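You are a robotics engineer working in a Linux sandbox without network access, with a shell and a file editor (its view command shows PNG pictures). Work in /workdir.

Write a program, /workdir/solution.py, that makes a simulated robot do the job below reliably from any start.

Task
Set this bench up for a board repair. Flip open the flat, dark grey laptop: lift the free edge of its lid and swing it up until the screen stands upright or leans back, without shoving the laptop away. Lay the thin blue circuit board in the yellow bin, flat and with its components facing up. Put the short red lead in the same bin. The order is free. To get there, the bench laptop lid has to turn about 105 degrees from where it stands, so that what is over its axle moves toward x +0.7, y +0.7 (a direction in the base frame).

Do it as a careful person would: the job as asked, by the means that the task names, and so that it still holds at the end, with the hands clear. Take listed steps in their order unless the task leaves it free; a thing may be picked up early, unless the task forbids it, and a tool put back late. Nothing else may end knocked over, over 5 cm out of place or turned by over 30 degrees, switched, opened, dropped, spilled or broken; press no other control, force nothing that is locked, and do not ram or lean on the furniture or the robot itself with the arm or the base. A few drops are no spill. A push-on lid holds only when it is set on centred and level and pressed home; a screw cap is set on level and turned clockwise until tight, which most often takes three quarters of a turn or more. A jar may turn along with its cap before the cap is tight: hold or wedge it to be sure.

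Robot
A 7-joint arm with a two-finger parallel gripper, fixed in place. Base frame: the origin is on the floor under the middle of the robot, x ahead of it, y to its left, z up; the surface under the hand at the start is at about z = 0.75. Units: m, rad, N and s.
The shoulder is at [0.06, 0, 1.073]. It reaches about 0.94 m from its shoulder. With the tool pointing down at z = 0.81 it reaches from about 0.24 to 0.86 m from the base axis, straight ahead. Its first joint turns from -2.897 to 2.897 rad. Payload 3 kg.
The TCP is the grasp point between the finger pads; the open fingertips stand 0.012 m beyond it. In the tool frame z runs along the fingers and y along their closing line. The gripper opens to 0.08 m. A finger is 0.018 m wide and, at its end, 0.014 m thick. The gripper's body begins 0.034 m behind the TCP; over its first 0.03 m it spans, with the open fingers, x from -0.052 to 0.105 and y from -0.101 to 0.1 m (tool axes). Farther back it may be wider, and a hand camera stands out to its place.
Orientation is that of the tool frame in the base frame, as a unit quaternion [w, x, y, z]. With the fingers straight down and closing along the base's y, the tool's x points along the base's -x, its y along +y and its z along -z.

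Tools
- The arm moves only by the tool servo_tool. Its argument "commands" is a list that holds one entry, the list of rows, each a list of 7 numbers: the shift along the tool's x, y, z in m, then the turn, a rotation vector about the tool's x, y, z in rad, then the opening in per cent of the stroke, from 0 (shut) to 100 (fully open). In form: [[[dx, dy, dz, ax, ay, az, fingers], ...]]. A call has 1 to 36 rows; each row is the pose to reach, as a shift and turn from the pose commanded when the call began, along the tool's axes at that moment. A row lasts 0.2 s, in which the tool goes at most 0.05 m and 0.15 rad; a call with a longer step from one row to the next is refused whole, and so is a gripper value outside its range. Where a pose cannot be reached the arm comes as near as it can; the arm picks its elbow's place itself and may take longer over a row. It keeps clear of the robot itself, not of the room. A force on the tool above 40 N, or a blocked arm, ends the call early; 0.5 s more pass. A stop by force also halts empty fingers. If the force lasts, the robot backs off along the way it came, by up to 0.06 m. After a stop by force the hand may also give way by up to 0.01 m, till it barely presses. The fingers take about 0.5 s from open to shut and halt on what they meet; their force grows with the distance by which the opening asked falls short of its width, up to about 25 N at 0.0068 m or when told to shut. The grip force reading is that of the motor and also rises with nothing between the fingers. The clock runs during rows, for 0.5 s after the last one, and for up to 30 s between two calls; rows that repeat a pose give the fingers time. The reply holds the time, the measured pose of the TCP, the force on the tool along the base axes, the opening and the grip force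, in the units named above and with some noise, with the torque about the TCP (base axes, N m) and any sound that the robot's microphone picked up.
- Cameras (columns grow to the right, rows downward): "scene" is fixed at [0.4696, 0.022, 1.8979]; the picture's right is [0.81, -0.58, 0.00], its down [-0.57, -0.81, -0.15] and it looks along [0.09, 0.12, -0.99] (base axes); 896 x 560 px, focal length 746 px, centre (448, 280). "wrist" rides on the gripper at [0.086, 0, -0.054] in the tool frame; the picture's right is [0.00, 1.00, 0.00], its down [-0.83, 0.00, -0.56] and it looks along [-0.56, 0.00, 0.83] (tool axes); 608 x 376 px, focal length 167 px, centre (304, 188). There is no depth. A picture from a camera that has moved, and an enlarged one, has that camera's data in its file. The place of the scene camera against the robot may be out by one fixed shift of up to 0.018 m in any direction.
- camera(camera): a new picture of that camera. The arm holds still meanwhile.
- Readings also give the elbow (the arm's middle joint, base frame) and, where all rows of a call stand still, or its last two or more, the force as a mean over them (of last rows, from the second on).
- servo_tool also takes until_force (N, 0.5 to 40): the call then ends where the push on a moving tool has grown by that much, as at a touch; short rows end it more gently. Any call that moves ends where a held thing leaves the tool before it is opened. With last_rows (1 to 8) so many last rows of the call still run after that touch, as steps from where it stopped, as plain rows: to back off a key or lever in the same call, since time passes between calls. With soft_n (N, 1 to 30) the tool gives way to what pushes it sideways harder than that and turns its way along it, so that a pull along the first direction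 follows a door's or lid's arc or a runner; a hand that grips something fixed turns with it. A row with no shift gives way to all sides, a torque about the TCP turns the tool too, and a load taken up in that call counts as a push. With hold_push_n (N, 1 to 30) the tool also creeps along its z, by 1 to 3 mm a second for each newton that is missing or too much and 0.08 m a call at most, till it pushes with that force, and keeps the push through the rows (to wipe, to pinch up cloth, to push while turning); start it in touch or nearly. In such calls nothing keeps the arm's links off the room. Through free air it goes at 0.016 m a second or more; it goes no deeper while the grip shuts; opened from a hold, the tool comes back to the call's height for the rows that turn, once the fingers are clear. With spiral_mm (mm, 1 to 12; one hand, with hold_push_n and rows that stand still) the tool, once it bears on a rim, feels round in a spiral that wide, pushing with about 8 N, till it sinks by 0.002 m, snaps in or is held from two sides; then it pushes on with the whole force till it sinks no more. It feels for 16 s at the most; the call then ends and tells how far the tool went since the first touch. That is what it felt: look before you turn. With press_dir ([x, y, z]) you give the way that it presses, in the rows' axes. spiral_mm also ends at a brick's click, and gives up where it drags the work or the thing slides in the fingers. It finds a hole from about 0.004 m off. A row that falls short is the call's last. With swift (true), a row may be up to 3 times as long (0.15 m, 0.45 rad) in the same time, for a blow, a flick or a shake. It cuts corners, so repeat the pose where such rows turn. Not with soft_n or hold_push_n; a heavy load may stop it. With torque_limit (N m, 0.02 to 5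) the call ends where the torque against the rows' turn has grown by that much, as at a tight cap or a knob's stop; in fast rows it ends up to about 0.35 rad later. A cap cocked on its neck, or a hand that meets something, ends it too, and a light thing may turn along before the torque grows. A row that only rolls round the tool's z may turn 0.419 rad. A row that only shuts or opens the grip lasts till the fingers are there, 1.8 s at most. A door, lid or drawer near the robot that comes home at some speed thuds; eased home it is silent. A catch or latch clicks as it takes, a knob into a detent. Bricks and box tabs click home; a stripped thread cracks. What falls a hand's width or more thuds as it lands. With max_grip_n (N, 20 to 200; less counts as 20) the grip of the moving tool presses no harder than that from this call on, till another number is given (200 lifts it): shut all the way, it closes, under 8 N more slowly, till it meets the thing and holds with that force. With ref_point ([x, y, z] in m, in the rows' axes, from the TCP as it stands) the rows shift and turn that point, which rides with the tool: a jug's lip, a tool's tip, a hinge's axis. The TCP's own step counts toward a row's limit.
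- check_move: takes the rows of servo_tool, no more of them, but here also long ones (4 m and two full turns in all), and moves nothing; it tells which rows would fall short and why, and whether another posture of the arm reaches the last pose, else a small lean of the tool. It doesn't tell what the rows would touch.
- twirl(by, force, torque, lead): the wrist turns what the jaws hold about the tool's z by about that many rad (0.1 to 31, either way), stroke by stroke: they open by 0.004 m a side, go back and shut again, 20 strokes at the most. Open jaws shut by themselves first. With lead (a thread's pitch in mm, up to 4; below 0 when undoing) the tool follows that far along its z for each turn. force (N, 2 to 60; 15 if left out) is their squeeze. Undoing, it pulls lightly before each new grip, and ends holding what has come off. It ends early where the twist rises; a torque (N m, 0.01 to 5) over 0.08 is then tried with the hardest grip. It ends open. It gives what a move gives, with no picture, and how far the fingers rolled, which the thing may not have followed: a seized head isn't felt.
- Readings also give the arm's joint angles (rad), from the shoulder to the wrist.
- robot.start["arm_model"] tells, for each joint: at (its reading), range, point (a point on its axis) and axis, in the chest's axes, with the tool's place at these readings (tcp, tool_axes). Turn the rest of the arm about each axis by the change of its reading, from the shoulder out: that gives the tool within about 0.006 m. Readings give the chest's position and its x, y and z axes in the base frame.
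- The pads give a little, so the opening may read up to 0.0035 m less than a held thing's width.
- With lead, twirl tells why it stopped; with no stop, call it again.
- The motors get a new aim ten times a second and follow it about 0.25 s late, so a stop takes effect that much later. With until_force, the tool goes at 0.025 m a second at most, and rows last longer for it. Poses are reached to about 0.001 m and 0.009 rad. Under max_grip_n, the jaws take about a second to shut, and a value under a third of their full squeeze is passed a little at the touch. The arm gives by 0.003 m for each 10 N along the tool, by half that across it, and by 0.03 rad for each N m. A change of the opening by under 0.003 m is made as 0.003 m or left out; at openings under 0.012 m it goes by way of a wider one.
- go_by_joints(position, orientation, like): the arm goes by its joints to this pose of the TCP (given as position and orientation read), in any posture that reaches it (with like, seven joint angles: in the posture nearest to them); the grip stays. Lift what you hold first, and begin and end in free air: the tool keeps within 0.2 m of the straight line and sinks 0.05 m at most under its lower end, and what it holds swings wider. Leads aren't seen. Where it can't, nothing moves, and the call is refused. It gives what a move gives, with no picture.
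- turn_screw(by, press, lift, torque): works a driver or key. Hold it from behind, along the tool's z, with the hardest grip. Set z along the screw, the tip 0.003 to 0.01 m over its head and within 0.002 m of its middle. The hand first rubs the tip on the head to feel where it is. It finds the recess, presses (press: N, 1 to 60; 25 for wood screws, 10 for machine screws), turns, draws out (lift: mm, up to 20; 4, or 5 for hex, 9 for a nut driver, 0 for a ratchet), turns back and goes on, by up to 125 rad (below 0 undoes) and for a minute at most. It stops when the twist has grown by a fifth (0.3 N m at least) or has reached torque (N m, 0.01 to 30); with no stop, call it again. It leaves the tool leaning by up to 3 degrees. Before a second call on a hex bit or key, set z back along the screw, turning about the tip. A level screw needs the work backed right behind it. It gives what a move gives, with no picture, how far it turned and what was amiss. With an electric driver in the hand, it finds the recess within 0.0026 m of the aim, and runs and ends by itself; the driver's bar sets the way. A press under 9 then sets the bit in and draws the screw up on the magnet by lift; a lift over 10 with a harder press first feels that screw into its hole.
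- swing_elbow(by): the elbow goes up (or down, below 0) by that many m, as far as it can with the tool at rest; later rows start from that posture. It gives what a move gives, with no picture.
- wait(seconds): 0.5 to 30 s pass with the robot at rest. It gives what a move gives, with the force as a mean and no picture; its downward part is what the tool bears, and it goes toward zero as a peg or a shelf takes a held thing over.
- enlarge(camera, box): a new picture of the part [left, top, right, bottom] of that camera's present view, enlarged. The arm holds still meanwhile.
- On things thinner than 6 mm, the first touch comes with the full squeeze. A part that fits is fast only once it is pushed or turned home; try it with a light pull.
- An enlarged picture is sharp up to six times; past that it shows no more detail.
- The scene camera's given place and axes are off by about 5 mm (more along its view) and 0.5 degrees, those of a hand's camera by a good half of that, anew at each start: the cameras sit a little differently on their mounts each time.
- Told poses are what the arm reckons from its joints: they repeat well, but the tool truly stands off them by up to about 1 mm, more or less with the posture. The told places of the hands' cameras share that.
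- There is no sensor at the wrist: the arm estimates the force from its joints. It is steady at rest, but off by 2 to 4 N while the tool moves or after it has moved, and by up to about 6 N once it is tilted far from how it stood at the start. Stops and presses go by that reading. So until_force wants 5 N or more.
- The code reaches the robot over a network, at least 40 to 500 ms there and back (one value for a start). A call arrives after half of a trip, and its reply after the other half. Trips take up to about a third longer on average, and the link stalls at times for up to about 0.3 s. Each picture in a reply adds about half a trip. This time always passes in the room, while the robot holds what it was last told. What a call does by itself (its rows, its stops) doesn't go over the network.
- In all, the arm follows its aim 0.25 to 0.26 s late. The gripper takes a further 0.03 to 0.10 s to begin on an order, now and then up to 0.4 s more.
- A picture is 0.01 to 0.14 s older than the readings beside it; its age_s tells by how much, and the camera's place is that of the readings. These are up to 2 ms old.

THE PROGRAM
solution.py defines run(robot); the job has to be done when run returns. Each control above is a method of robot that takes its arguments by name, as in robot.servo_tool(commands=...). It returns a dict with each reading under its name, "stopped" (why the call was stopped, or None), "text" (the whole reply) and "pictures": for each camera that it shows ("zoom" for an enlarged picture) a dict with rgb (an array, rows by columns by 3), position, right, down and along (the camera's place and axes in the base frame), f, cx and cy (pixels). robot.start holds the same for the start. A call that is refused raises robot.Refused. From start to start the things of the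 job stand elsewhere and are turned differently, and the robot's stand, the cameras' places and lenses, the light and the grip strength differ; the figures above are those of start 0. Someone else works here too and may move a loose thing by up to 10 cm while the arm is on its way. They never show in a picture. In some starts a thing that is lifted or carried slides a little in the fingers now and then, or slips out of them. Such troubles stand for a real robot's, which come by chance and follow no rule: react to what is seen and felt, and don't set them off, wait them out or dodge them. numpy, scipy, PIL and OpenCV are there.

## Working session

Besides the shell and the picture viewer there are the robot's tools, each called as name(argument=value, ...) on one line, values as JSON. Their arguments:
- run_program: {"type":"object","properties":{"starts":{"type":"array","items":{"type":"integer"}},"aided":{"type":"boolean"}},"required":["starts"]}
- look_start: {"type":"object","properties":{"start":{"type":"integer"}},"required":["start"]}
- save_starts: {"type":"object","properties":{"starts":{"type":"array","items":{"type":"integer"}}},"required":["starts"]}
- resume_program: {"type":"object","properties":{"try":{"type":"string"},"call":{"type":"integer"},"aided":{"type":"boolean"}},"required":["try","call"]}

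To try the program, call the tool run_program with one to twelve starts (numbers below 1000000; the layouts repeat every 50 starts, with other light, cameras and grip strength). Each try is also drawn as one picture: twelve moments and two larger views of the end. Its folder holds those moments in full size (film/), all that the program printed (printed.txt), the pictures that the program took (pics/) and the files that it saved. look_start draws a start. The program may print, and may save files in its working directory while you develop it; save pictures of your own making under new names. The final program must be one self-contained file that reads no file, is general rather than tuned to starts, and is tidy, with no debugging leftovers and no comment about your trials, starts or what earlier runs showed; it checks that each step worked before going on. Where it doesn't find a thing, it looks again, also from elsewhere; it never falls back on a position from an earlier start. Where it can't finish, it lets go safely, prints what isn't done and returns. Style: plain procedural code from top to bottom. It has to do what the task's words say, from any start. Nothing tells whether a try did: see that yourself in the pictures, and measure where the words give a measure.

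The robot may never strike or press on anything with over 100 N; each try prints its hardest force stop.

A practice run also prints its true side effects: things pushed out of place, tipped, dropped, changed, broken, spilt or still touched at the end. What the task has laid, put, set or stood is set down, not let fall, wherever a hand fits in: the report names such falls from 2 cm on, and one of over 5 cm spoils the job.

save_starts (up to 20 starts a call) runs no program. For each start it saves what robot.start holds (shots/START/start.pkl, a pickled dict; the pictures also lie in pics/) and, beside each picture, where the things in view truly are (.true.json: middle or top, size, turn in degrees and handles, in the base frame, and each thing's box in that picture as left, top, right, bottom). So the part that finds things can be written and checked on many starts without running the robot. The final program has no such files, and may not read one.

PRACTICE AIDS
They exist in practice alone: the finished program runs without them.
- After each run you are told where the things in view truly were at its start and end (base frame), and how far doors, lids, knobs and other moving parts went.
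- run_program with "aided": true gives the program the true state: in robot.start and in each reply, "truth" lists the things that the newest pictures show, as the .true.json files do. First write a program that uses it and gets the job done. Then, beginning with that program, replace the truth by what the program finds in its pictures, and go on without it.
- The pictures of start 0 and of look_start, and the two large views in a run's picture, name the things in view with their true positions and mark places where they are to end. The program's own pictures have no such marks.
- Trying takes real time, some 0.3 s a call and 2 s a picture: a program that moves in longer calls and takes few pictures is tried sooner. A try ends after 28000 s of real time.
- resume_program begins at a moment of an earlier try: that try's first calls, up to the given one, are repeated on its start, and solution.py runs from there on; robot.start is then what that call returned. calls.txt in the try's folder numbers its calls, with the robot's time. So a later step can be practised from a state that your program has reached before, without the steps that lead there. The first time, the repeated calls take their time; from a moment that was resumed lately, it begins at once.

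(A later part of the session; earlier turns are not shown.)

```bash
cd /workdir && cat mk.sh && wc -l src/*.py && cat src/1_head.py src/2_arm.py
```

```text
#!/bin/bash
cd /workdir; cat src/1_head.py src/2_arm.py src/3_see.py src/4_plan.py src/5_job.py > solution.py
if [ "$1" = dev ]; then cat src/9_dev.py >> solution.py; echo "$2" >> solution.py; fi
python3 -m py_compile solution.py; python3 -m pyflakes solution.py 2>/dev/null | head
  108 src/1_head.py
  229 src/2_arm.py
  245 src/3_see.py
  158 src/4_plan.py
  322 src/5_job.py
   80 src/9_dev.py
 1142 total
"""Set the bench up: board and lead into the yellow bin, then the laptop open."""
from itertools import product

import cv2
import numpy as np
from scipy.ndimage import map_coordinates
from scipy.optimize import minimize
from scipy.spatial.transform import Rotation

UP = np.array([0.0, 0.0, 1.0])
BENCH = 0.75
SHELF_SETBACK = 0.415          # from the bench's front edge to the shelf's
SHELF_UNDERSIDE = BENCH + 0.272

# Length, width and height of the things. A pose is (x, y, z of the foot, heading of the length).
# The headings of the bin and the laptop point from their fronts to their backs.
SIZE = {
    "board": np.array([0.100, 0.070, 0.0016]),
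    "lead": np.array([0.130, 0.010, 0.010]),
    "bin": np.array([0.230, 0.158, 0.120]),
    "laptop": np.array([0.230, 0.360, 0.027]),
}
COLOUR = {"board": "blue", "lead": "red", "bin": "yellow", "laptop": "dark"}
LEAST_MATCH = {"board": 0.45, "lead": 0.72, "bin": 0.8, "laptop": 0.8}      # share of the outline
SMALL_THINGS = ("board", "lead")
BIN_FLOOR = 0.004
BIN_FRONT_WALL = 0.061
BIN_INSIDE = np.array([0.111, 0.071])          # half length, half width
TERMINAL = np.array([0.022, 0.008, 0.010])     # the green block on the board
TERMINAL_AT = np.array([-0.031, 0.028, 0.0])
CLUTTER_HEIGHT = 0.045
HINGE_HEIGHT = 0.022
LID_GAP_HEIGHT = 0.0193
LID_SHUT = np.radians(2.5)
LID_GOAL = np.radians(105)
HOOK_RADIUS = 0.214            # from the hinge to where the finger lifts the lid

TIP = 0.012                    # fingertips beyond the TCP
STROKE = 0.08
HOVER = 0.07                   # height from which the hand comes down on a thing
HIGHEST_RELEASE = 0.058        # of the TCP over the bench

ARM = {}                       # the arm's model, its readings and its commanded pose
WORLD = {}                     # what has been seen on the bench


class Setback(Exception):
    """A step did not work; the caller looks again and tries anew."""


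# ---------------------------------------------------------------- geometry

def heading(angle):
    return np.array([np.cos(angle), np.sin(angle), 0.0])


def bearing(vector):
    return np.arctan2(vector[1], vector[0])


def turn(rotvec):
    return cv2.Rodrigues(np.array(rotvec, float))[0]


def rotvec_of(matrix):
    return Rotation.from_matrix(matrix).as_rotvec()


def tool_frame(yaw, tilt=0.0, roll=0.0):
    """Fingers down, camera toward yaw; tilt raises the camera, roll raises the tool's +y end."""
    x = heading(yaw)
    down = np.column_stack([x, np.cross(-UP, x), -UP])
    return down @ turn([-roll, 0, 0]) @ turn([0, tilt, 0])


def to_world(pose, points):
    return pose[:3] + np.asarray(points, float) @ turn(UP * pose[3]).T


def to_local(pose, points):
    return (np.asarray(points, float) - pose[:3]) @ turn(UP * pose[3])


def bounds(name):
    return SIZE[name] * [-0.5, -0.5, 0], SIZE[name] * [0.5, 0.5, 1]


def corners(low, high):
    return np.array(list(product(*zip(low, high))))


def skin(low, high, step=0.006):
    """Points on the faces of a box."""
    axes = [np.linspace(a, b, int(np.ceil((b - a) / step)) + 1) for a, b in zip(low, high)]
    grid = np.stack(np.meshgrid(*axes), -1).reshape(-1, 3)
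    return grid[(np.isclose(grid, low) | np.isclose(grid, high)).any(1)]


def clearance(points, boxes, radii=0.0):
    """Least distance from points (or balls) to boxes given as (pose, low, high)."""
    least = np.inf
    for pose, low, high in boxes:
        local = to_local(pose, points)
        outside = np.maximum(np.maximum(low - local, local - high), 0)
        least = min(least, (np.sqrt((outside ** 2).sum(-1)) - radii).min())
    return least


# ---------------------------------------------------------------- the arm's shape and kinematics

def load_arm(start):
    model, chest = start["arm_model"], np.array(start["chest position"])
    axes = np.array(model["axis"])
    ARM.update(
        at=np.array(model["at"]), range=np.array(model["range"]),
        point=np.array(model["point"]) + chest,
        axis=axes / np.linalg.norm(axes, axis=1, keepdims=True),
        tcp=np.array(model["tcp"]) + chest,
        tool=Rotation.from_matrix(np.array(model["tool_axes"]).T).as_matrix(),
        hand=hand_shape(), grip=STROKE, held=None, load=np.zeros((0, 3)), lens_shift=np.zeros(3))
    note(start)


def hand_shape():
    """Points on the gripper's body, its fittings and its camera, in the tool frame."""
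    body = skin([-0.018, -0.103, -0.098], [0.018, 0.102, -0.034])
    body[:, 0] *= np.interp(body[:, 2], [-0.098, -0.034], [1.75, 1.0])
    fittings = skin([-0.032, -0.09, -0.15], [0.032, 0.085, -0.1], 0.012)
    block = skin([-0.052, -0.016, -0.083], [-0.03, 0.016, -0.045])
    stalk = skin([-0.03, -0.005, -0.0045], [0.03, 0.005, 0.0045]) @ turn([0, 0.39, 0])
    camera = skin([-0.012] * 3, [0.012] * 3) @ turn([0, 0.6, 0])
    return np.vstack([body, fittings, block, stalk + [0.056, 0, -0.085], camera + [0.093, 0, -0.066]])


def hand_points(opening):
    pad = skin([-0.009, 0, -0.006], [0.009, 0.014, TIP])
    shank = skin([-0.011, 0.012, -0.034], [0.011, 0.025, -0.02])
    finger = np.vstack([pad, shank]) + [0, opening / 2, 0]
    return np.vstack([ARM["hand"], finger, finger * [1, -1, 1]])


def forward(joints):
    """The TCP's place and frame, and a point and the axis of every joint."""
    frame, shift, points, axes = np.eye(3), np.zeros(3), [], []
    for point, axis, angle in zip(ARM["point"], ARM["axis"], joints - ARM["at"]):
        points.append(frame @ point + shift)
        axes.append(frame @ axis)
        frame = frame @ turn(axis * angle)
        shift = points[-1] - frame @ point
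    return frame @ ARM["tcp"] + shift, frame @ ARM["tool"], np.array(points), np.array(axes)


def posture(place, frame, seed=None):
    """Elbow-up joint angles for a pose, well inside the joints' ranges, or None."""
    low, high = ARM["range"][:, 0] + 0.15, ARM["range"][:, 1] - 0.15
    low[3] = 0.7               # keeps the elbow bent
    if seed is None:
        swing = bearing(place - 0.2 * frame[:, 2] - ARM["point"][0])
        middle = (low[6] + high[6]) / 2
        roll = (swing - bearing(-frame[:, 0]) - middle + np.pi) % (2 * np.pi) - np.pi + middle
        seed = [swing, 0.4, 0, 1.8, 0, 0.95, roll]
    joints, last = np.array(seed, float), np.inf
    for _ in range(30):
        at, has, points, axes = forward(joints)
        error = np.r_[place - at, 0.3 * rotvec_of(frame @ has.T)]
        miss = np.linalg.norm(error)
        if miss < 3e-4:
            return joints
        if miss > 0.97 * last:
            break
        last = miss
        jacobian = np.vstack([np.cross(axes, at - points).T, 0.3 * axes.T])
        jacobian[:, 2] = 0
        step = jacobian.T @ np.linalg.solve(jacobian @ jacobian.T + 1e-4 * np.eye(6), error)
        joints = np.clip(joints + step * min(1, 0.4 / np.abs(step).max()), low, high)
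    return None


def wrist_is_clear(place, frame, boxes):
    balls = place - np.outer([0.14, 0.175, 0.21, 0.26], frame[:, 2])
    return clearance(balls, boxes, np.array([0.046, 0.047, 0.052, 0.054])) > 0.004


def forearm_is_clear(joints, boxes):
    _, _, points, axes = forward(joints)
    balls = points[5] + np.outer([-0.08, 0, 0.08], axes[5])
    return clearance(balls, boxes, np.array([0.05, 0.06, 0.05])) > 0.004


def arm_fits(poses, boxes, joints=None):
    """Whether the arm can run through these poses and keep off the boxes."""
    if not all(wrist_is_clear(*pose, boxes) for pose in poses):
        return False
    for pose in poses:
        joints = posture(*pose, joints)
        if joints is None or not forearm_is_clear(joints, boxes):
            return False
    return True


def room(poses, points, boxes):
    """The least distance from the boxes that points on the tool keep in these poses."""
    return min(clearance(place + points @ frame.T, boxes) for place, frame in poses)


def obstacles(but=()):
    """Boxes round the shelf and everything known on the bench."""
    boxes = list(WORLD.get("clutter", []))
    for name in SIZE:
        if name in WORLD and name not in but and not (ARM["held"] and ARM["held"]["name"] == name):
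            low, high = bounds(name)
            boxes.append((WORLD[name], low, np.maximum(high, [0, 0, 0.013])))
    if "edge" in WORLD:
        boxes.append((WORLD["edge"], [SHELF_SETBACK - 0.008, -2, SHELF_UNDERSIDE - BENCH - 0.008], [2, 2, 1]))
    if WORLD["lid"] > LID_SHUT and "lid" not in but:
        half = [0.02, SIZE["laptop"][1] / 2, 0.02]
        for radius in np.linspace(0.02, 0.22, 6):
            middle = lid_point(WORLD["lid"], radius)
            boxes.append((WORLD["laptop"], middle - half, middle + half))
    return boxes


def lid_point(angle, radius, side=0.0, above=0.0):
    """A point that turns with the lid, in the laptop's frame."""
    hinge = np.array([SIZE["laptop"][0] / 2, side, HINGE_HEIGHT])
    return hinge + turn([0, angle, 0]) @ [-radius, 0, above]


# ---------------------------------------------------------------- moving

def note(reply, aim=None):
    """Keep a reply's readings and tell whether the tool got to its aim."""
    w, x, y, z = reply["orientation"]
    place, frame = np.array(reply["position"]), Rotation.from_quat([x, y, z, w]).as_matrix()
    arrived = (aim is not None and not reply["stopped"] and np.linalg.norm(aim[0] - place) < 0.006
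               and np.linalg.norm(rotvec_of(frame.T @ aim[1])) < 0.04)
    ARM.update(place=place, frame=frame, joints=np.array(reply["joint angles"]),
               opening=reply["opening"], force=np.array(reply["contact_force"]),
               stopped=reply["stopped"], aim=aim if arrived else (place, frame))
    return arrived


def servo(robot, poses, step=0.03, **options):
    """Go through the poses in straight lines; False if the tool was stopped or fell short."""
    path, (place, frame) = [], ARM["aim"]
    for goal, goal_frame in poses:
        twist = rotvec_of(frame.T @ goal_frame)
        count = int(max(np.linalg.norm(goal - place) / step, np.linalg.norm(twist) / 0.1)) + 1
        for share in np.arange(1, count + 1) / count:
            path.append((place + share * (goal - place), frame @ turn(share * twist)))
        place, frame = goal, goal_frame
    for first in range(0, len(path), 36):
        part, (place, frame) = path[first:first + 36], ARM["aim"]
        rows = [np.r_[frame.T @ (p - place), rotvec_of(frame.T @ f), ARM["grip"] / STROKE * 100].tolist()
                for p, f in part]
        if not note(robot.servo_tool(commands=[rows], **options), part[-1]):
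            return False
    return True


def move(robot, poses, step=0.03, **options):
    if not servo(robot, poses, step, **options):
        raise Setback(ARM["stopped"] or "the arm fell short")


def feel(robot, way, step=0.001):
    """Creep along a way until the tool touches something; True if it did."""
    place, frame = ARM["aim"]
    servo(robot, [(place + way, frame)], step, until_force=5)
    return bool(ARM["stopped"])


def set_grip(robot, opening):
    if opening != ARM["grip"]:
        ARM["grip"] = opening
        servo(robot, [ARM["aim"]] * 3)


def leg_is_clear(start, end, points, boxes, margin):
    count = int(np.abs(end - start).max() / 0.04) + 2
    lowest = min(BENCH + 0.02, (ARM["place"] + points @ ARM["frame"].T)[:, 2].min() - 0.002)
    for share in sorted(np.arange(1, count) / count, key=lambda s: abs(s - 0.5)):
        joints = start + share * (end - start)
        place, frame = forward(joints)[:2]
        cloud = place + points @ frame.T
        wanted = min(margin, 0.002 * count * min(share, 1 - share))
        if not (cloud[:, 2].min() > lowest and wrist_is_clear(place, frame, boxes)
                and forearm_is_clear(joints, boxes) and clearance(cloud, boxes) > wanted):
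            return False
    return True


def detours(joints, other):
    """Postures higher up or nearer the bench's front than this one, or with the hand turned as in another."""
    place, frame = forward(joints)[:2]
    inward = heading(WORLD["edge"][3] if "edge" in WORLD else bearing(place))
    shifts = ((0, 0.03), (0, 0.07), (0, 0.13), (0.04, 0), (0.1, 0), (0.08, 0.1), (0.2, 0.02), (0.18, 0.14), (0.05, 0.25))
    places = [place - back * inward + rise * UP for back, rise in shifts
              if not (back and ARM["held"] and to_local(WORLD["edge"], place)[0] - back < 0.06)]
    found = [posture(p, frame, joints) for p in places] + [posture(places[0], forward(other)[1], other)]
    return [[]] + [[q] for q in found if q is not None]


def plan_route(goal):
    """The shortest clear row of postures to a goal; a load is kept low and over the bench."""
    start, boxes = ARM["joints"], obstacles()
    points, options = np.vstack([hand_points(ARM["opening"]), ARM["load"]]), []
    for out, back in product(detours(start, goal), detours(goal, start)):
        route = [start, *out, *back, goal]
        cost = np.linalg.norm(np.diff(route, axis=0), axis=1).sum() + 0.3 * len(route)
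        if ARM["held"]:
            cost += 30 * max(forward(joints)[0][2] for joints in route)
        options += [(cost + extra, margin, route) for margin, extra in ((0.02, 0), (0.01, 1.5), (0.004, 10))]
    for _, margin, route in sorted(options, key=lambda option: option[0]):
        if all(leg_is_clear(a, b, points, boxes, margin) for a, b in zip(route, route[1:])):
            return route[1:]
    raise Setback("there is no clear route")


def travel(robot, place, frame):
    """Go by the joints to a pose in free air."""
    if np.linalg.norm(place - ARM["place"]) < 0.015 and np.linalg.norm(rotvec_of(frame.T @ ARM["frame"])) < 0.1:
        return move(robot, [(place, frame)])
    goal = posture(place, frame)
    if goal is None:
        raise Setback("a pose is out of reach")
    for joints in plan_route(goal):
        aim = (place, frame) if joints is goal else forward(joints)[:2]
        x, y, z, w = Rotation.from_matrix(aim[1]).as_quat().tolist()
        try:
            reply = robot.go_by_joints(position=aim[0].tolist(), orientation=[w, x, y, z], like=joints.tolist())
            arrived = note(reply, aim)
        except robot.Refused:
            arrived = servo(robot, [forward(q)[:2] for q in np.linspace(ARM["joints"], joints, 12)[1:-1]] + [aim])
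        if not arrived:
            raise Setback(ARM["stopped"] or "the arm fell short")
```

```bash
cd /workdir && cat src/3_see.py
```

```text
# ---------------------------------------------------------------- pictures

def project(picture, points):
    offsets = points - picture["position"]
    depth = np.maximum(offsets @ picture["along"], 0.005)[..., None]
    slopes = offsets @ np.column_stack([picture["right"], picture["down"]]) / depth
    return picture["f"] * slopes + [picture["cx"], picture["cy"]]


def sample(image, pixels):
    """An image's values at some pixels; NaN beyond its border."""
    return map_coordinates(image, [pixels[..., 1] - 0.5, pixels[..., 0] - 0.5], order=1, cval=np.nan)


def silhouette(picture, solids):
    mask = np.zeros(picture["rgb"].shape[:2], np.uint8)
    for solid in solids:
        cv2.fillConvexPoly(mask, cv2.convexHull(project(picture, solid).astype(np.int32)), 1)
    return mask > 0


def colours(rgb):
    """Images that are high where a picture has one or another colour."""
    rgb = rgb.astype(np.float32) / WORLD.get("tint", 1)
    red, green, blue = np.moveaxis(rgb / (rgb.max(-1, keepdims=True) + 25), -1, 0)
    return dict(
        dark=-np.log(rgb.mean(-1) + 10), warm=red - blue,
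        yellow=np.clip((np.minimum(red, green) - blue - 0.1) / 0.25, 0, 1),
        blue=np.clip((blue - np.maximum(red, green) - 0.08) / 0.25, 0, 1),
        cool=np.clip((blue - np.minimum(red, green) + 0.4) / 0.4, 0, 1),
        green=np.clip((green - np.maximum(red, blue) - 0.05) / 0.15, 0, 1),
        red=np.clip((red - green - np.maximum(green - blue, 0) - 0.08) / 0.3, 0, 1))


def develop(picture):
    """A wrist picture with its colour images, which are blank where the hand is in the way."""
    place, frame = ARM["place"], ARM["frame"]
    finger = np.vstack([corners([-0.01, -0.001, -0.007], [0.01, 0.015, TIP + 0.001]),
                        corners([-0.012, 0.011, -0.036], [0.012, 0.026, -0.025])]) + [0, ARM["opening"] / 2, 0]
    hand = [finger, finger * [1, -1, 1], corners([-0.018, -0.2, -0.07], [0.018, 0.2, -0.035])]
    hidden = silhouette(picture, [place + part @ frame.T for part in hand])
    return dict(picture, position=picture["position"] + frame @ ARM["lens_shift"],
                **colours(np.where(hidden[..., None], np.nan, picture["rgb"])))


def look(robot):
    return develop(robot.camera(camera="wrist")["pictures"]["wrist"])


def outline_steps(picture, colour, solids, reach):
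    """By how much a colour is stronger just inside than just outside, all round some convex solids."""
    pixels, normals, borders = [], [], []
    for solid in solids:
        hull = project(picture, solid)
        hull = hull[cv2.convexHull(hull.astype(np.float32), returnPoints=False)[:, 0]]
        sides = np.roll(hull, -1, 0) - hull
        lengths = np.linalg.norm(sides, axis=1) + 1e-9
        outward, ends = sides[:, ::-1] * [1, -1] / lengths[:, None], np.cumsum(lengths)
        marks = (np.arange(120) + 0.5) / 120 * ends[-1]
        side = np.searchsorted(ends, marks)
        pixels.append(hull[side] + sides[side] * (1 - (ends[side] - marks) / lengths[side])[:, None])
        normals.append(outward[side])
        borders.append((outward, (hull * outward).sum(1)))
    pixels, offsets = np.vstack(pixels), reach * np.array([0.25, 0.55, 1.0])[:, None, None] * np.vstack(normals)
    steps = (sample(picture[colour], pixels - offsets) - sample(picture[colour], pixels + offsets)).mean(0)
    steps = steps[~np.any([((pixels + offsets[-1]) @ outward.T < levels).all(1) for outward, levels in borders], 0)]
    seen = steps[np.isfinite(steps)]
    return np.pad(seen, (0, max(1, int(0.75 * len(steps)) - len(seen))))       # a quarter may be hidden


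def fit_outline(picture, colour, solids_of, guess, doubt):
    """The numbers near a guess that put solids on their outline, and the share of it that matches."""
    def mismatch(numbers, reach):
        return -np.tanh(outline_steps(picture, colour, solids_of(numbers), reach)).mean()

    pixels = [project(picture, np.vstack(solids_of(guess + change))) for change in (0, *np.diag(doubt))]
    widest = max(np.median(np.linalg.norm(moved - pixels[0], axis=1)) for moved in pixels[1:]) + 2
    for reach in np.geomspace(widest, 2, 4):
        simplex = np.vstack([guess, guess + np.diag(doubt) * 0.5 * reach / widest])
        guess = minimize(mismatch, guess, (reach,), "Nelder-Mead",
                         options=dict(initial_simplex=simplex, maxfev=25 * len(guess))).x
    return guess, np.mean(outline_steps(picture, colour, solids_of(guess), 3) > 0.12)


def calibrate(picture):
    """Find how the hand camera sits on its mount, from where it shows the finger pads."""
    pad = corners([-0.0095, 0.0002, -0.0042], [0.008, 0.0102, 0.0102]) + [0, ARM["opening"] / 2, 0]

    def pads(shift):
        return [ARM["place"] + (pad * [1, side, 1] - shift) @ ARM["frame"].T for side in (1, -1)]

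    picture = dict(picture, **colours(picture["rgb"]))
    fits = [fit_outline(picture, "dark", pads, guess, [0.004] * 3) for guess in corners([-0.003] * 3, [0.003] * 3)]
    ARM["lens_shift"] = max(fits, key=lambda fit: fit[1])[0]


# ---------------------------------------------------------------- finding things

def shape(name):
    """The convex parts of a thing that show its colour."""
    if name == "lead":
        ring = np.array([[0, 0.0034 * np.cos(a), 0.005 + 0.0034 * np.sin(a)] for a in np.arange(8) * np.pi / 4])
        return [np.vstack([ring + [end * 0.0135, 0, 0], ring + [end * 0.0545, 0, 0]]) for end in (-1, 1)]
    low, high = bounds(name)
    if name == "bin":
        lip = np.array([0, 0.004, 0])
        return [np.vstack([corners(low + lip, high - lip), corners(low + 0.113 * UP, high - 0.002 * UP)])]
    return [corners(low, high)]


def solids_at(name, pose):
    return [to_world(pose, part) for part in shape(name)]


def grid(xs, ys):
    return np.stack(np.meshgrid(xs, ys, [0.0], indexing="ij"), -1)[:, :, 0]


def square(reach, cell):
    steps = np.arange(-int(reach / cell), int(reach / cell) + 1) * cell
    return grid(steps, steps)


def search(picture, name, near, reach):
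    """Rough poses near a place at which a thing's colour fills its footprint and little else."""
    cell, border = {"board": (0.004, 0.012), "lead": (0.0025, 0.012)}.get(name, (0.008, 0.025))
    half = np.array([0.055, 0.0055]) if name == "lead" else SIZE[name][:2] / 2
    places, window = np.r_[near[:2], BENCH] + square(reach + 0.1, cell), square(np.linalg.norm(half + border), cell)
    view = sample(picture[COLOUR[name]], project(picture, places + (0.005 if name == "lead" else SIZE[name][2]) * UP))
    if "edge" in WORLD:
        view[np.abs(to_local(WORLD["edge"], places)[..., 0] - 0.27) > 0.3] = np.nan
    if name == "laptop":
        view = np.clip(view - np.nanmedian(picture["dark"]), -0.2, 0.6)
    view, best, angles = np.nan_to_num(view), np.zeros(view.shape), np.zeros(view.shape)
    for angle in np.arange(30) * np.pi / 30:
        local = np.abs(window @ turn(UP * angle))[..., :2]
        inside = (local < half).all(-1) & (local[..., 0] > (0.013 if name == "lead" else -1))
        around = (local < half + border).all(-1) & ~inside
        score = cv2.filter2D(view, -1, inside / inside.sum() - around / around.sum(), borderType=cv2.BORDER_CONSTANT)
        angles[score > best] = angle
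        best = np.maximum(best, score)
    poses, least = [], max(0.1, 0.5 * best.max())
    swings = np.arange(6) * np.pi / 6 if name == "bin" else [0]
    while len(poses) < 3 * len(swings) and best.max() > least:
        peak = np.unravel_index(best.argmax(), best.shape)
        poses += [np.r_[places[peak], angles[peak] + swing] for swing in swings]
        best[np.linalg.norm(places - places[peak], axis=-1) < 0.5 * half.max()] = 0
    return poses


def settle(picture, name, pose, doubt):
    """A rough pose moved onto the thing's outline, and the share of the outline that is seen."""
    def solids_of(change):
        return solids_at(name, pose + np.insert(change, 2, 0))

    doubts = [doubt, doubt, 2 * doubt / SIZE[name].max()]
    colour = "cool" if name == "board" and in_bin(pose) else COLOUR[name]      # the bin's light dulls the blue
    change, share = fit_outline(picture, colour, solids_of, np.zeros(3), doubts)
    return pose + np.insert(change, 2, 0), share


def facing(picture, name, pose):
    """Of the two headings that an outline allows, the right one; None for a board that lies face down."""
    both = [pose, pose + [0, 0, 0, np.pi]]
    if name != "board":
        inward = WORLD["edge"][3] if "edge" in WORLD else bearing(pose)
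        return max(both, key=lambda way: np.cos(way[3] - inward))
    block = TERMINAL_AT + skin(TERMINAL * [-0.5, -0.5, 0], TERMINAL * [0.5, 0.5, 1], 0.003)
    views = [sample(picture["green"], project(picture, to_world(way, block))) for way in both]
    green = np.nan_to_num(views, nan=0.2 if name in WORLD else 0).mean(1)      # a finger may hide the block
    return both[np.argmax(green)] if max(green) > 0.1 else None


def in_bin(pose):
    return "bin" in WORLD and (np.abs(to_local(WORLD["bin"], pose[:3])[:2]) < BIN_INSIDE).all()


def locate(picture, name, near, reach):
    """Note a thing's pose if the picture shows it near a place; True if it does."""
    fits = []
    for pose in search(picture, name, near, reach) + ([WORLD[name]] if name in WORLD else []):
        level = BENCH + BIN_FLOOR * (name in SMALL_THINGS and in_bin(pose))
        fits.append(settle(picture, name, np.r_[pose[:2], level, pose[3]], 0.07 * SIZE[name][0]))
    pose, share = max(fits, key=lambda fit: fit[1], default=(None, 0))
    if share > LEAST_MATCH[name]:
        pose = facing(picture, name, pose)
        if pose is not None:
            WORLD[name] = pose
            return True
    return False


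def find_edge(picture, inside):
    """Note the bench's front edge, where the warm top ends between a place on it and the robot, and the top's tint."""
    depths, best = np.arange(-0.6, -0.08, 0.004), (0.015, None)
    ground = grid(depths, np.linspace(-0.6, 0.6, 60))
    for angle in bearing(inside) + np.radians(np.arange(-75, 75, 0.5)):
        pose = np.r_[inside[:3], angle]
        warm = sample(picture["warm"], project(picture, to_world(pose, ground)))
        steps = np.nan_to_num(np.clip(warm[2:] - warm[:-2], -0.08, 0.08)).mean(1)
        if steps.max() > best[0]:
            best = steps.max(), np.r_[to_world(pose, [depths[steps.argmax() + 1], 0, 0]), angle]
    if best[1] is not None:
        WORLD["edge"] = best[1]
        pixels = project(picture, to_world(best[1], grid([0.02, 0.04], np.linspace(-0.5, 0.5, 60))))
        tint = np.array([np.nanmedian(sample(plane.astype(float), pixels)) for plane in cv2.split(picture["rgb"])])
        WORLD["tint"] = (tint / tint.max()).astype(np.float32)


def find_clutter(picture):
    """Note boxes round the dark things on the bench that are no part of the job."""
    known = [to_world(WORLD[name], corners(bounds(name)[0] - 0.01, bounds(name)[1] + 0.01)) for name in SIZE if name in WORLD]
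    ground = grid(np.arange(0.012, 0.5, 0.004), np.arange(-0.9, 0.9, 0.004))
    dark = np.where(silhouette(picture, known), np.nan, picture["dark"]) - np.nanmedian(picture["dark"])
    mask = (sample(dark, project(picture, to_world(WORLD["edge"], ground))) > 0.9).astype(np.uint8)
    mask = cv2.morphologyEx(mask, cv2.MORPH_OPEN, np.ones((5, 5)))
    WORLD["clutter"] = []
    for column, row, columns, rows, area in cv2.connectedComponentsWithStats(mask)[2][1:]:
        if area > 250:
            low, high = ground[row, column], ground[row + rows - 1, column + columns - 1]
            WORLD["clutter"].append((WORLD["edge"], low, high + CLUTTER_HEIGHT * UP))


def lid_solid(pose, angle):
    plate = corners([0, -SIZE["laptop"][1] / 2, -0.001], [SIZE["laptop"][0], SIZE["laptop"][1] / 2, 0.005])
    return to_world(pose, [lid_point(angle, *corner) for corner in plate])


def fit_laptop(picture):
    """Note the laptop's pose and its lid's angle if the picture shows it near its known pose; True if it does."""
    pose, base = WORLD["laptop"], corners(bounds("laptop")[0], bounds("laptop")[1] - 0.009 * UP)

    def solids_of(numbers):
        moved = pose + np.insert(numbers[:3], 2, 0)
        return [to_world(moved, base), lid_solid(moved, numbers[3])]

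    guesses = np.outer(np.radians(np.arange(0, 126, 1.5)), [0, 0, 0, 1])
    scores = np.array([np.tanh(4 * outline_steps(picture, "dark", solids_of(guess), 5)).mean() for guess in guesses])
    peaks = [i for i in np.argsort(-scores) if scores[i] == scores[max(0, i - 2):i + 3].max()]
    fits = [fit_outline(picture, "dark", solids_of, guesses[i], [0.012, 0.012, 0.06, 0.04]) for i in peaks[:4]]
    numbers, share = max(fits, key=lambda fit: fit[1] + 0.04 * (abs(fit[0][3] - WORLD["lid"]) < 0.1))
    if share > LEAST_MATCH["laptop"]:
        WORLD.update(laptop=pose + np.insert(numbers[:3], 2, 0), lid=numbers[3])
    return share > LEAST_MATCH["laptop"]
```

```bash
cd /workdir && cat src/4_plan.py
```

```text
# ---------------------------------------------------------------- planning grasps and set-downs

def grasp_options(name, pose):
    """(cost, fit for the bin, spot, yaw, tilt, opening, width, swing) for each way to take a thing.

    The hand only fits into the bin close to a side wall, with its camera outside of it,
    so a grasp that is fit for the bin is near one end, with the camera beyond that end.
    A lead that is taken askew swings into line with the pads as they shut.
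    """
    options = []
    tilts = np.radians([4, -6, 13, -15, 22, -23, 30, -30, 37, 44])
    for yaw, tilt in product((pose[3], pose[3] + np.pi), tilts):
        if name == "board":
            for along, opening in product((0.032, 0.038, 0.02, 0, -0.02, -0.036), (STROKE, 0.076)):
                fit = along > 0.03 and tilt == tilts[0]
                cost = abs(tilt) + 5 * abs(along) + 100 * (STROKE - opening) - fit
                options.append((cost, fit, pose[:3] + along * heading(yaw), yaw, tilt, opening, SIZE[name][1], 0))
            for width, across in ((TERMINAL[0], np.pi / 2), (TERMINAL[1], 0)):
                spot = to_world(pose, TERMINAL_AT) + 0.0045 * UP
                options.append((0.8 + abs(tilt), False, spot, yaw + across, tilt, width + 0.014, width, 0))
        else:
            for along, swing in product((0.04, 0.02, 0, -0.02, -0.04, 0.05, -0.05), np.arange(-5, 6) * 0.21):
                fit = along == 0.04 and tilt == tilts[0] and swing == 0
                cost = abs(tilt) + 5 * abs(along) + 1.5 * abs(swing) - fit
                opening = min(STROKE, (0.024 + 0.018 * abs(np.sin(swing))) / np.cos(swing))
                options.append((cost, fit, pose[:3] + along * heading(yaw), yaw + swing, tilt, opening, 0.007, swing))
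    return options


def plan_grasp(name, pose, only_fit=False):
    """The best grasp that is in reach and clear of everything else, or None."""
    boxes, least, best = obstacles(but=[name]), np.inf, None
    ranked = [(option[0] + 0.4 * WORLD["missed"].count((name, number)) - 0.01 * heading(option[3]) @ ARM["frame"][:, 0],
               number, option) for number, option in enumerate(grasp_options(name, pose)) if option[1] or not only_fit]
    for cost, number, (_, fit, spot, yaw, tilt, opening, width, swing) in sorted(ranked):
        if cost > least:
            break
        place, frame = spot + (0.009 * abs(np.sin(tilt)) + TIP * np.cos(tilt)) * UP, tool_frame(yaw, tilt)
        way = [(place + rise * UP, frame) for rise in (0, 0.03, HOVER)]
        after = np.r_[spot + turn(UP * swing) @ (pose[:3] - spot), pose[3] + swing]
        load = to_world(after, skin(*bounds(name)))
        if ((place + ARM["hand"] @ frame.T)[:, 2].min() < BENCH + 0.008
                or swing and clearance(load, boxes) < 0.004 or not arm_fits(way, boxes)):
            continue
        margin = room(way, hand_points(opening), boxes)
        cost += np.interp(margin, [0.003, 0.007, 0.015], [2.5, 0.3, 0], left=np.inf)
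        if cost < least:
            least, best = cost, dict(
                name=name, number=number, place=place, frame=frame, opening=opening, width=width, fit=fit,
                pose=after, load=(load - place) @ frame, on_bench=spot[2] == pose[2],
                parts=[(part - place) @ frame for part in solids_at(name, after)])
    return best


def open_spots(name, pose):
    """Free places on the bench for a thing, the handiest first."""
    edge, boxes = WORLD["edge"], obstacles(but=[name])
    middle = to_local(edge, WORLD["bin"][:3])[1]
    spots = to_world(edge, list(product(np.arange(0.09, 0.3, 0.03), middle + np.arange(-0.45, 0.45, 0.03), [0])))
    return sorted((spot for spot in spots if clearance(spot, boxes) > 0.085),
                  key=lambda spot: np.linalg.norm(spot - pose[:3]) - 3 * min(clearance(spot, boxes), 0.13)
                  + 2 * max(np.linalg.norm((spot - ARM["point"][0])[:2]), 0.68))


def plan_rest(grasp):
    """The TCP's pose that lays a held thing in the open, where it can be taken for the bin."""
    name, pose, boxes = grasp["name"], grasp["pose"], obstacles()
    points = np.vstack([hand_points(grasp["opening"]), grasp["load"]])
    for seed, spot, swing in product((ARM["joints"], None), open_spots(name, pose), (0, -0.6, 0.6, -1.3, 1.3)):
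        place = spot + turn(UP * swing) @ (grasp["place"] - pose[:3])
        frame = turn(UP * swing) @ grasp["frame"]
        way, rest = [(place + HOVER * UP, frame), (place, frame)], np.r_[spot, pose[3] + swing]
        if arm_fits(way, boxes, seed) and room(way, points, boxes) > 0.012 and plan_grasp(name, rest, only_fit=True):
            return place, frame, rest
    raise Setback("there is no free place on the bench")


def plan_drag(name, pose):
    """A pose with the shut fingertips on a thing, and a shift that draws it toward the open bench."""
    boxes, points, body = obstacles(but=[name]), hand_points(0), to_world(pose, skin(*bounds(name)))
    aim, inset = bearing(open_spots(name, pose)[0] - pose[:3]), np.maximum(SIZE[name] / 2 - 0.013, 0)
    spots = to_world(pose, np.unique(grid(np.linspace(-1, 1, 5), [-1, 0, 1]).reshape(-1, 3) * inset, axis=0))
    frames = [tool_frame(yaw, tilt) for tilt, yaw in product(np.radians([15, -15, 30, -28, 44]), np.arange(24) * np.pi / 12)]
    for swing in (0, -0.5, 0.5, -1, 1):
        shift = 0.06 * heading(aim + swing)
        if (to_local(WORLD["edge"], pose[:3] + shift)[0] < 0.05
                or clearance(np.vstack([body + shift / 2, body + shift]), boxes) < 0.005):
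            continue
        for spot, frame in product(sorted(spots, key=lambda spot: np.linalg.norm(spot - pose[:3] - shift / 2)), frames):
            place = spot - frame @ [-0.008 * np.sign(frame[2, 0]), 0, TIP] + SIZE[name][2] * 0.8 * UP
            way = [(p, frame) for p in (place + HOVER * UP, place, place + shift, place + shift + HOVER * UP)]
            if arm_fits(way, boxes) and room(way, points, boxes) > 0.005:
                return place, frame, shift
    raise Setback(f"the hand doesn't get at the {name}")


def bin_walls(slack):
    pose, (low, high) = WORLD["bin"], bounds("bin")
    low, high, (length, width) = low - [slack, slack, 0], high + [slack, slack, 0], BIN_INSIDE - slack
    return [(pose, low, [high[0], -width, high[2]]), (pose, [low[0], width, 0], high),
            (pose, low, [-length, high[1], BIN_FRONT_WALL]), (pose, [length, low[1], 0], high)]


def plan_set_down(opening):
    """Poses that lead over the bin's low front wall and down to the lowest release that fits, or None."""
    pose, held = WORLD["bin"], ARM["held"]
    boxes = bin_walls(0.003) + obstacles(but=["bin", *SMALL_THINGS])
    points = np.vstack([hand_points(opening), held["load"]])
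    depths = (-0.008, 0.004, -0.018, -0.028, -0.036) if held["name"] == "board" else (-0.069, -0.057, -0.04)
    options = []
    for side, tilt, lean, yaw in product((-1, 1), np.radians([12, 14, 16, 18, 20, 24]),
                                         np.radians([0, 3, 6, 10, 15, 20]), (0, -0.12, 0.12)):
        frame = tool_frame(pose[3] + side * np.pi / 2 + yaw, tilt, side * lean)
        hang = held["load"] @ frame.T
        for depth in depths:
            floor = to_world(pose, [depth, 0, BIN_FLOOR]) - np.r_[hang.mean(0)[:2], hang[:, 2].min()]
            joints = posture(floor + 0.01 * UP, frame)
            if joints is None or not arm_fits([(floor + 0.01 * UP, frame)], boxes, joints):
                continue
            cost = 0.1 * abs(depth - depths[0]) + 0.02 * (lean + abs(yaw)) + 0.0007 * abs(joints[6] - ARM["joints"][6])
            for across, rise in product((0, 0.005, 0.01), np.arange(0.002, 0.03, 0.003)):
                place = floor + side * across * heading(pose[3] + np.pi / 2) + rise * UP
                fall = rise + hang[:, 2].mean() - hang[:, 2].min()
                if 0.03 < place[2] - BENCH < HIGHEST_RELEASE:
                    options.append((cost + fall, place, frame))
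    for _, place, frame in sorted(options, key=lambda option: option[0]):
        above = np.r_[place[:2], BENCH + BIN_FRONT_WALL + 0.016 - (ARM["load"] @ frame[2]).min()]
        before = above - (to_local(pose, place)[0] + 0.19) * heading(pose[3]) + 0.01 * UP
        way = [(p, frame) for p in (*np.linspace(place, above, 4), (above + before) / 2, before)]
        if room(way[:1], points, boxes[:4]) > 0.003 and room(way, points, boxes) > 0.003 and arm_fits(way, boxes):
            return (before, frame), (above, frame), (place, frame)
    return None


def hook_pose(stance, angle, overlap, drop=0.0):
    """The TCP's pose that has the lower finger under a front corner of the lid, reaching in from the side."""
    side, roll, lean = stance
    pitch = np.interp(angle, np.radians([0, 12, 40, 100]), [0, np.radians(12), 0, -lean])
    roll = np.interp(angle, np.radians([12, 60]), [np.radians(43), roll])
    frame = turn([0, pitch, 0]) @ tool_frame(np.pi, 0, -side * roll)
    finger = (skin([-0.009, 0, -0.018], [0.009, 0.014, 0], 0.001) * [1, side, 1]) @ frame.T
    normal = turn([0, angle, 0]) @ UP
    bulge = (finger[side * finger[:, 1] <= max(overlap, 0) + 1e-6] @ normal).max()
    corner = lid_point(angle, HOOK_RADIUS, side * (SIZE["laptop"][1] / 2 - overlap), -0.001 - bulge - drop)
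    laptop = WORLD["laptop"]
    return to_world(laptop, corner - frame @ [0, side * STROKE / 2, TIP]), turn(UP * laptop[3]) @ frame


def plan_stance(start):
    """A side of the laptop, and a roll and a lean of the hand, with which the lid can be swung all the way."""
    boxes, points = obstacles(but=["laptop", "lid"]), hand_points(STROKE)
    for margin, side, roll, lean in product((0.02, 0.005), (-1, 1), np.radians([50, 40, 60]), np.radians([10, 20, 0, 30, 40, 50])):
        way = [hook_pose((side, roll, lean), angle, 0.013) for angle in np.linspace(max(start, 0.15), LID_GOAL, 12)]
        if arm_fits(way, boxes) and room(way, points, boxes) > margin:
            return side, roll, lean
    raise Setback("the lid's corners are out of reach")
```

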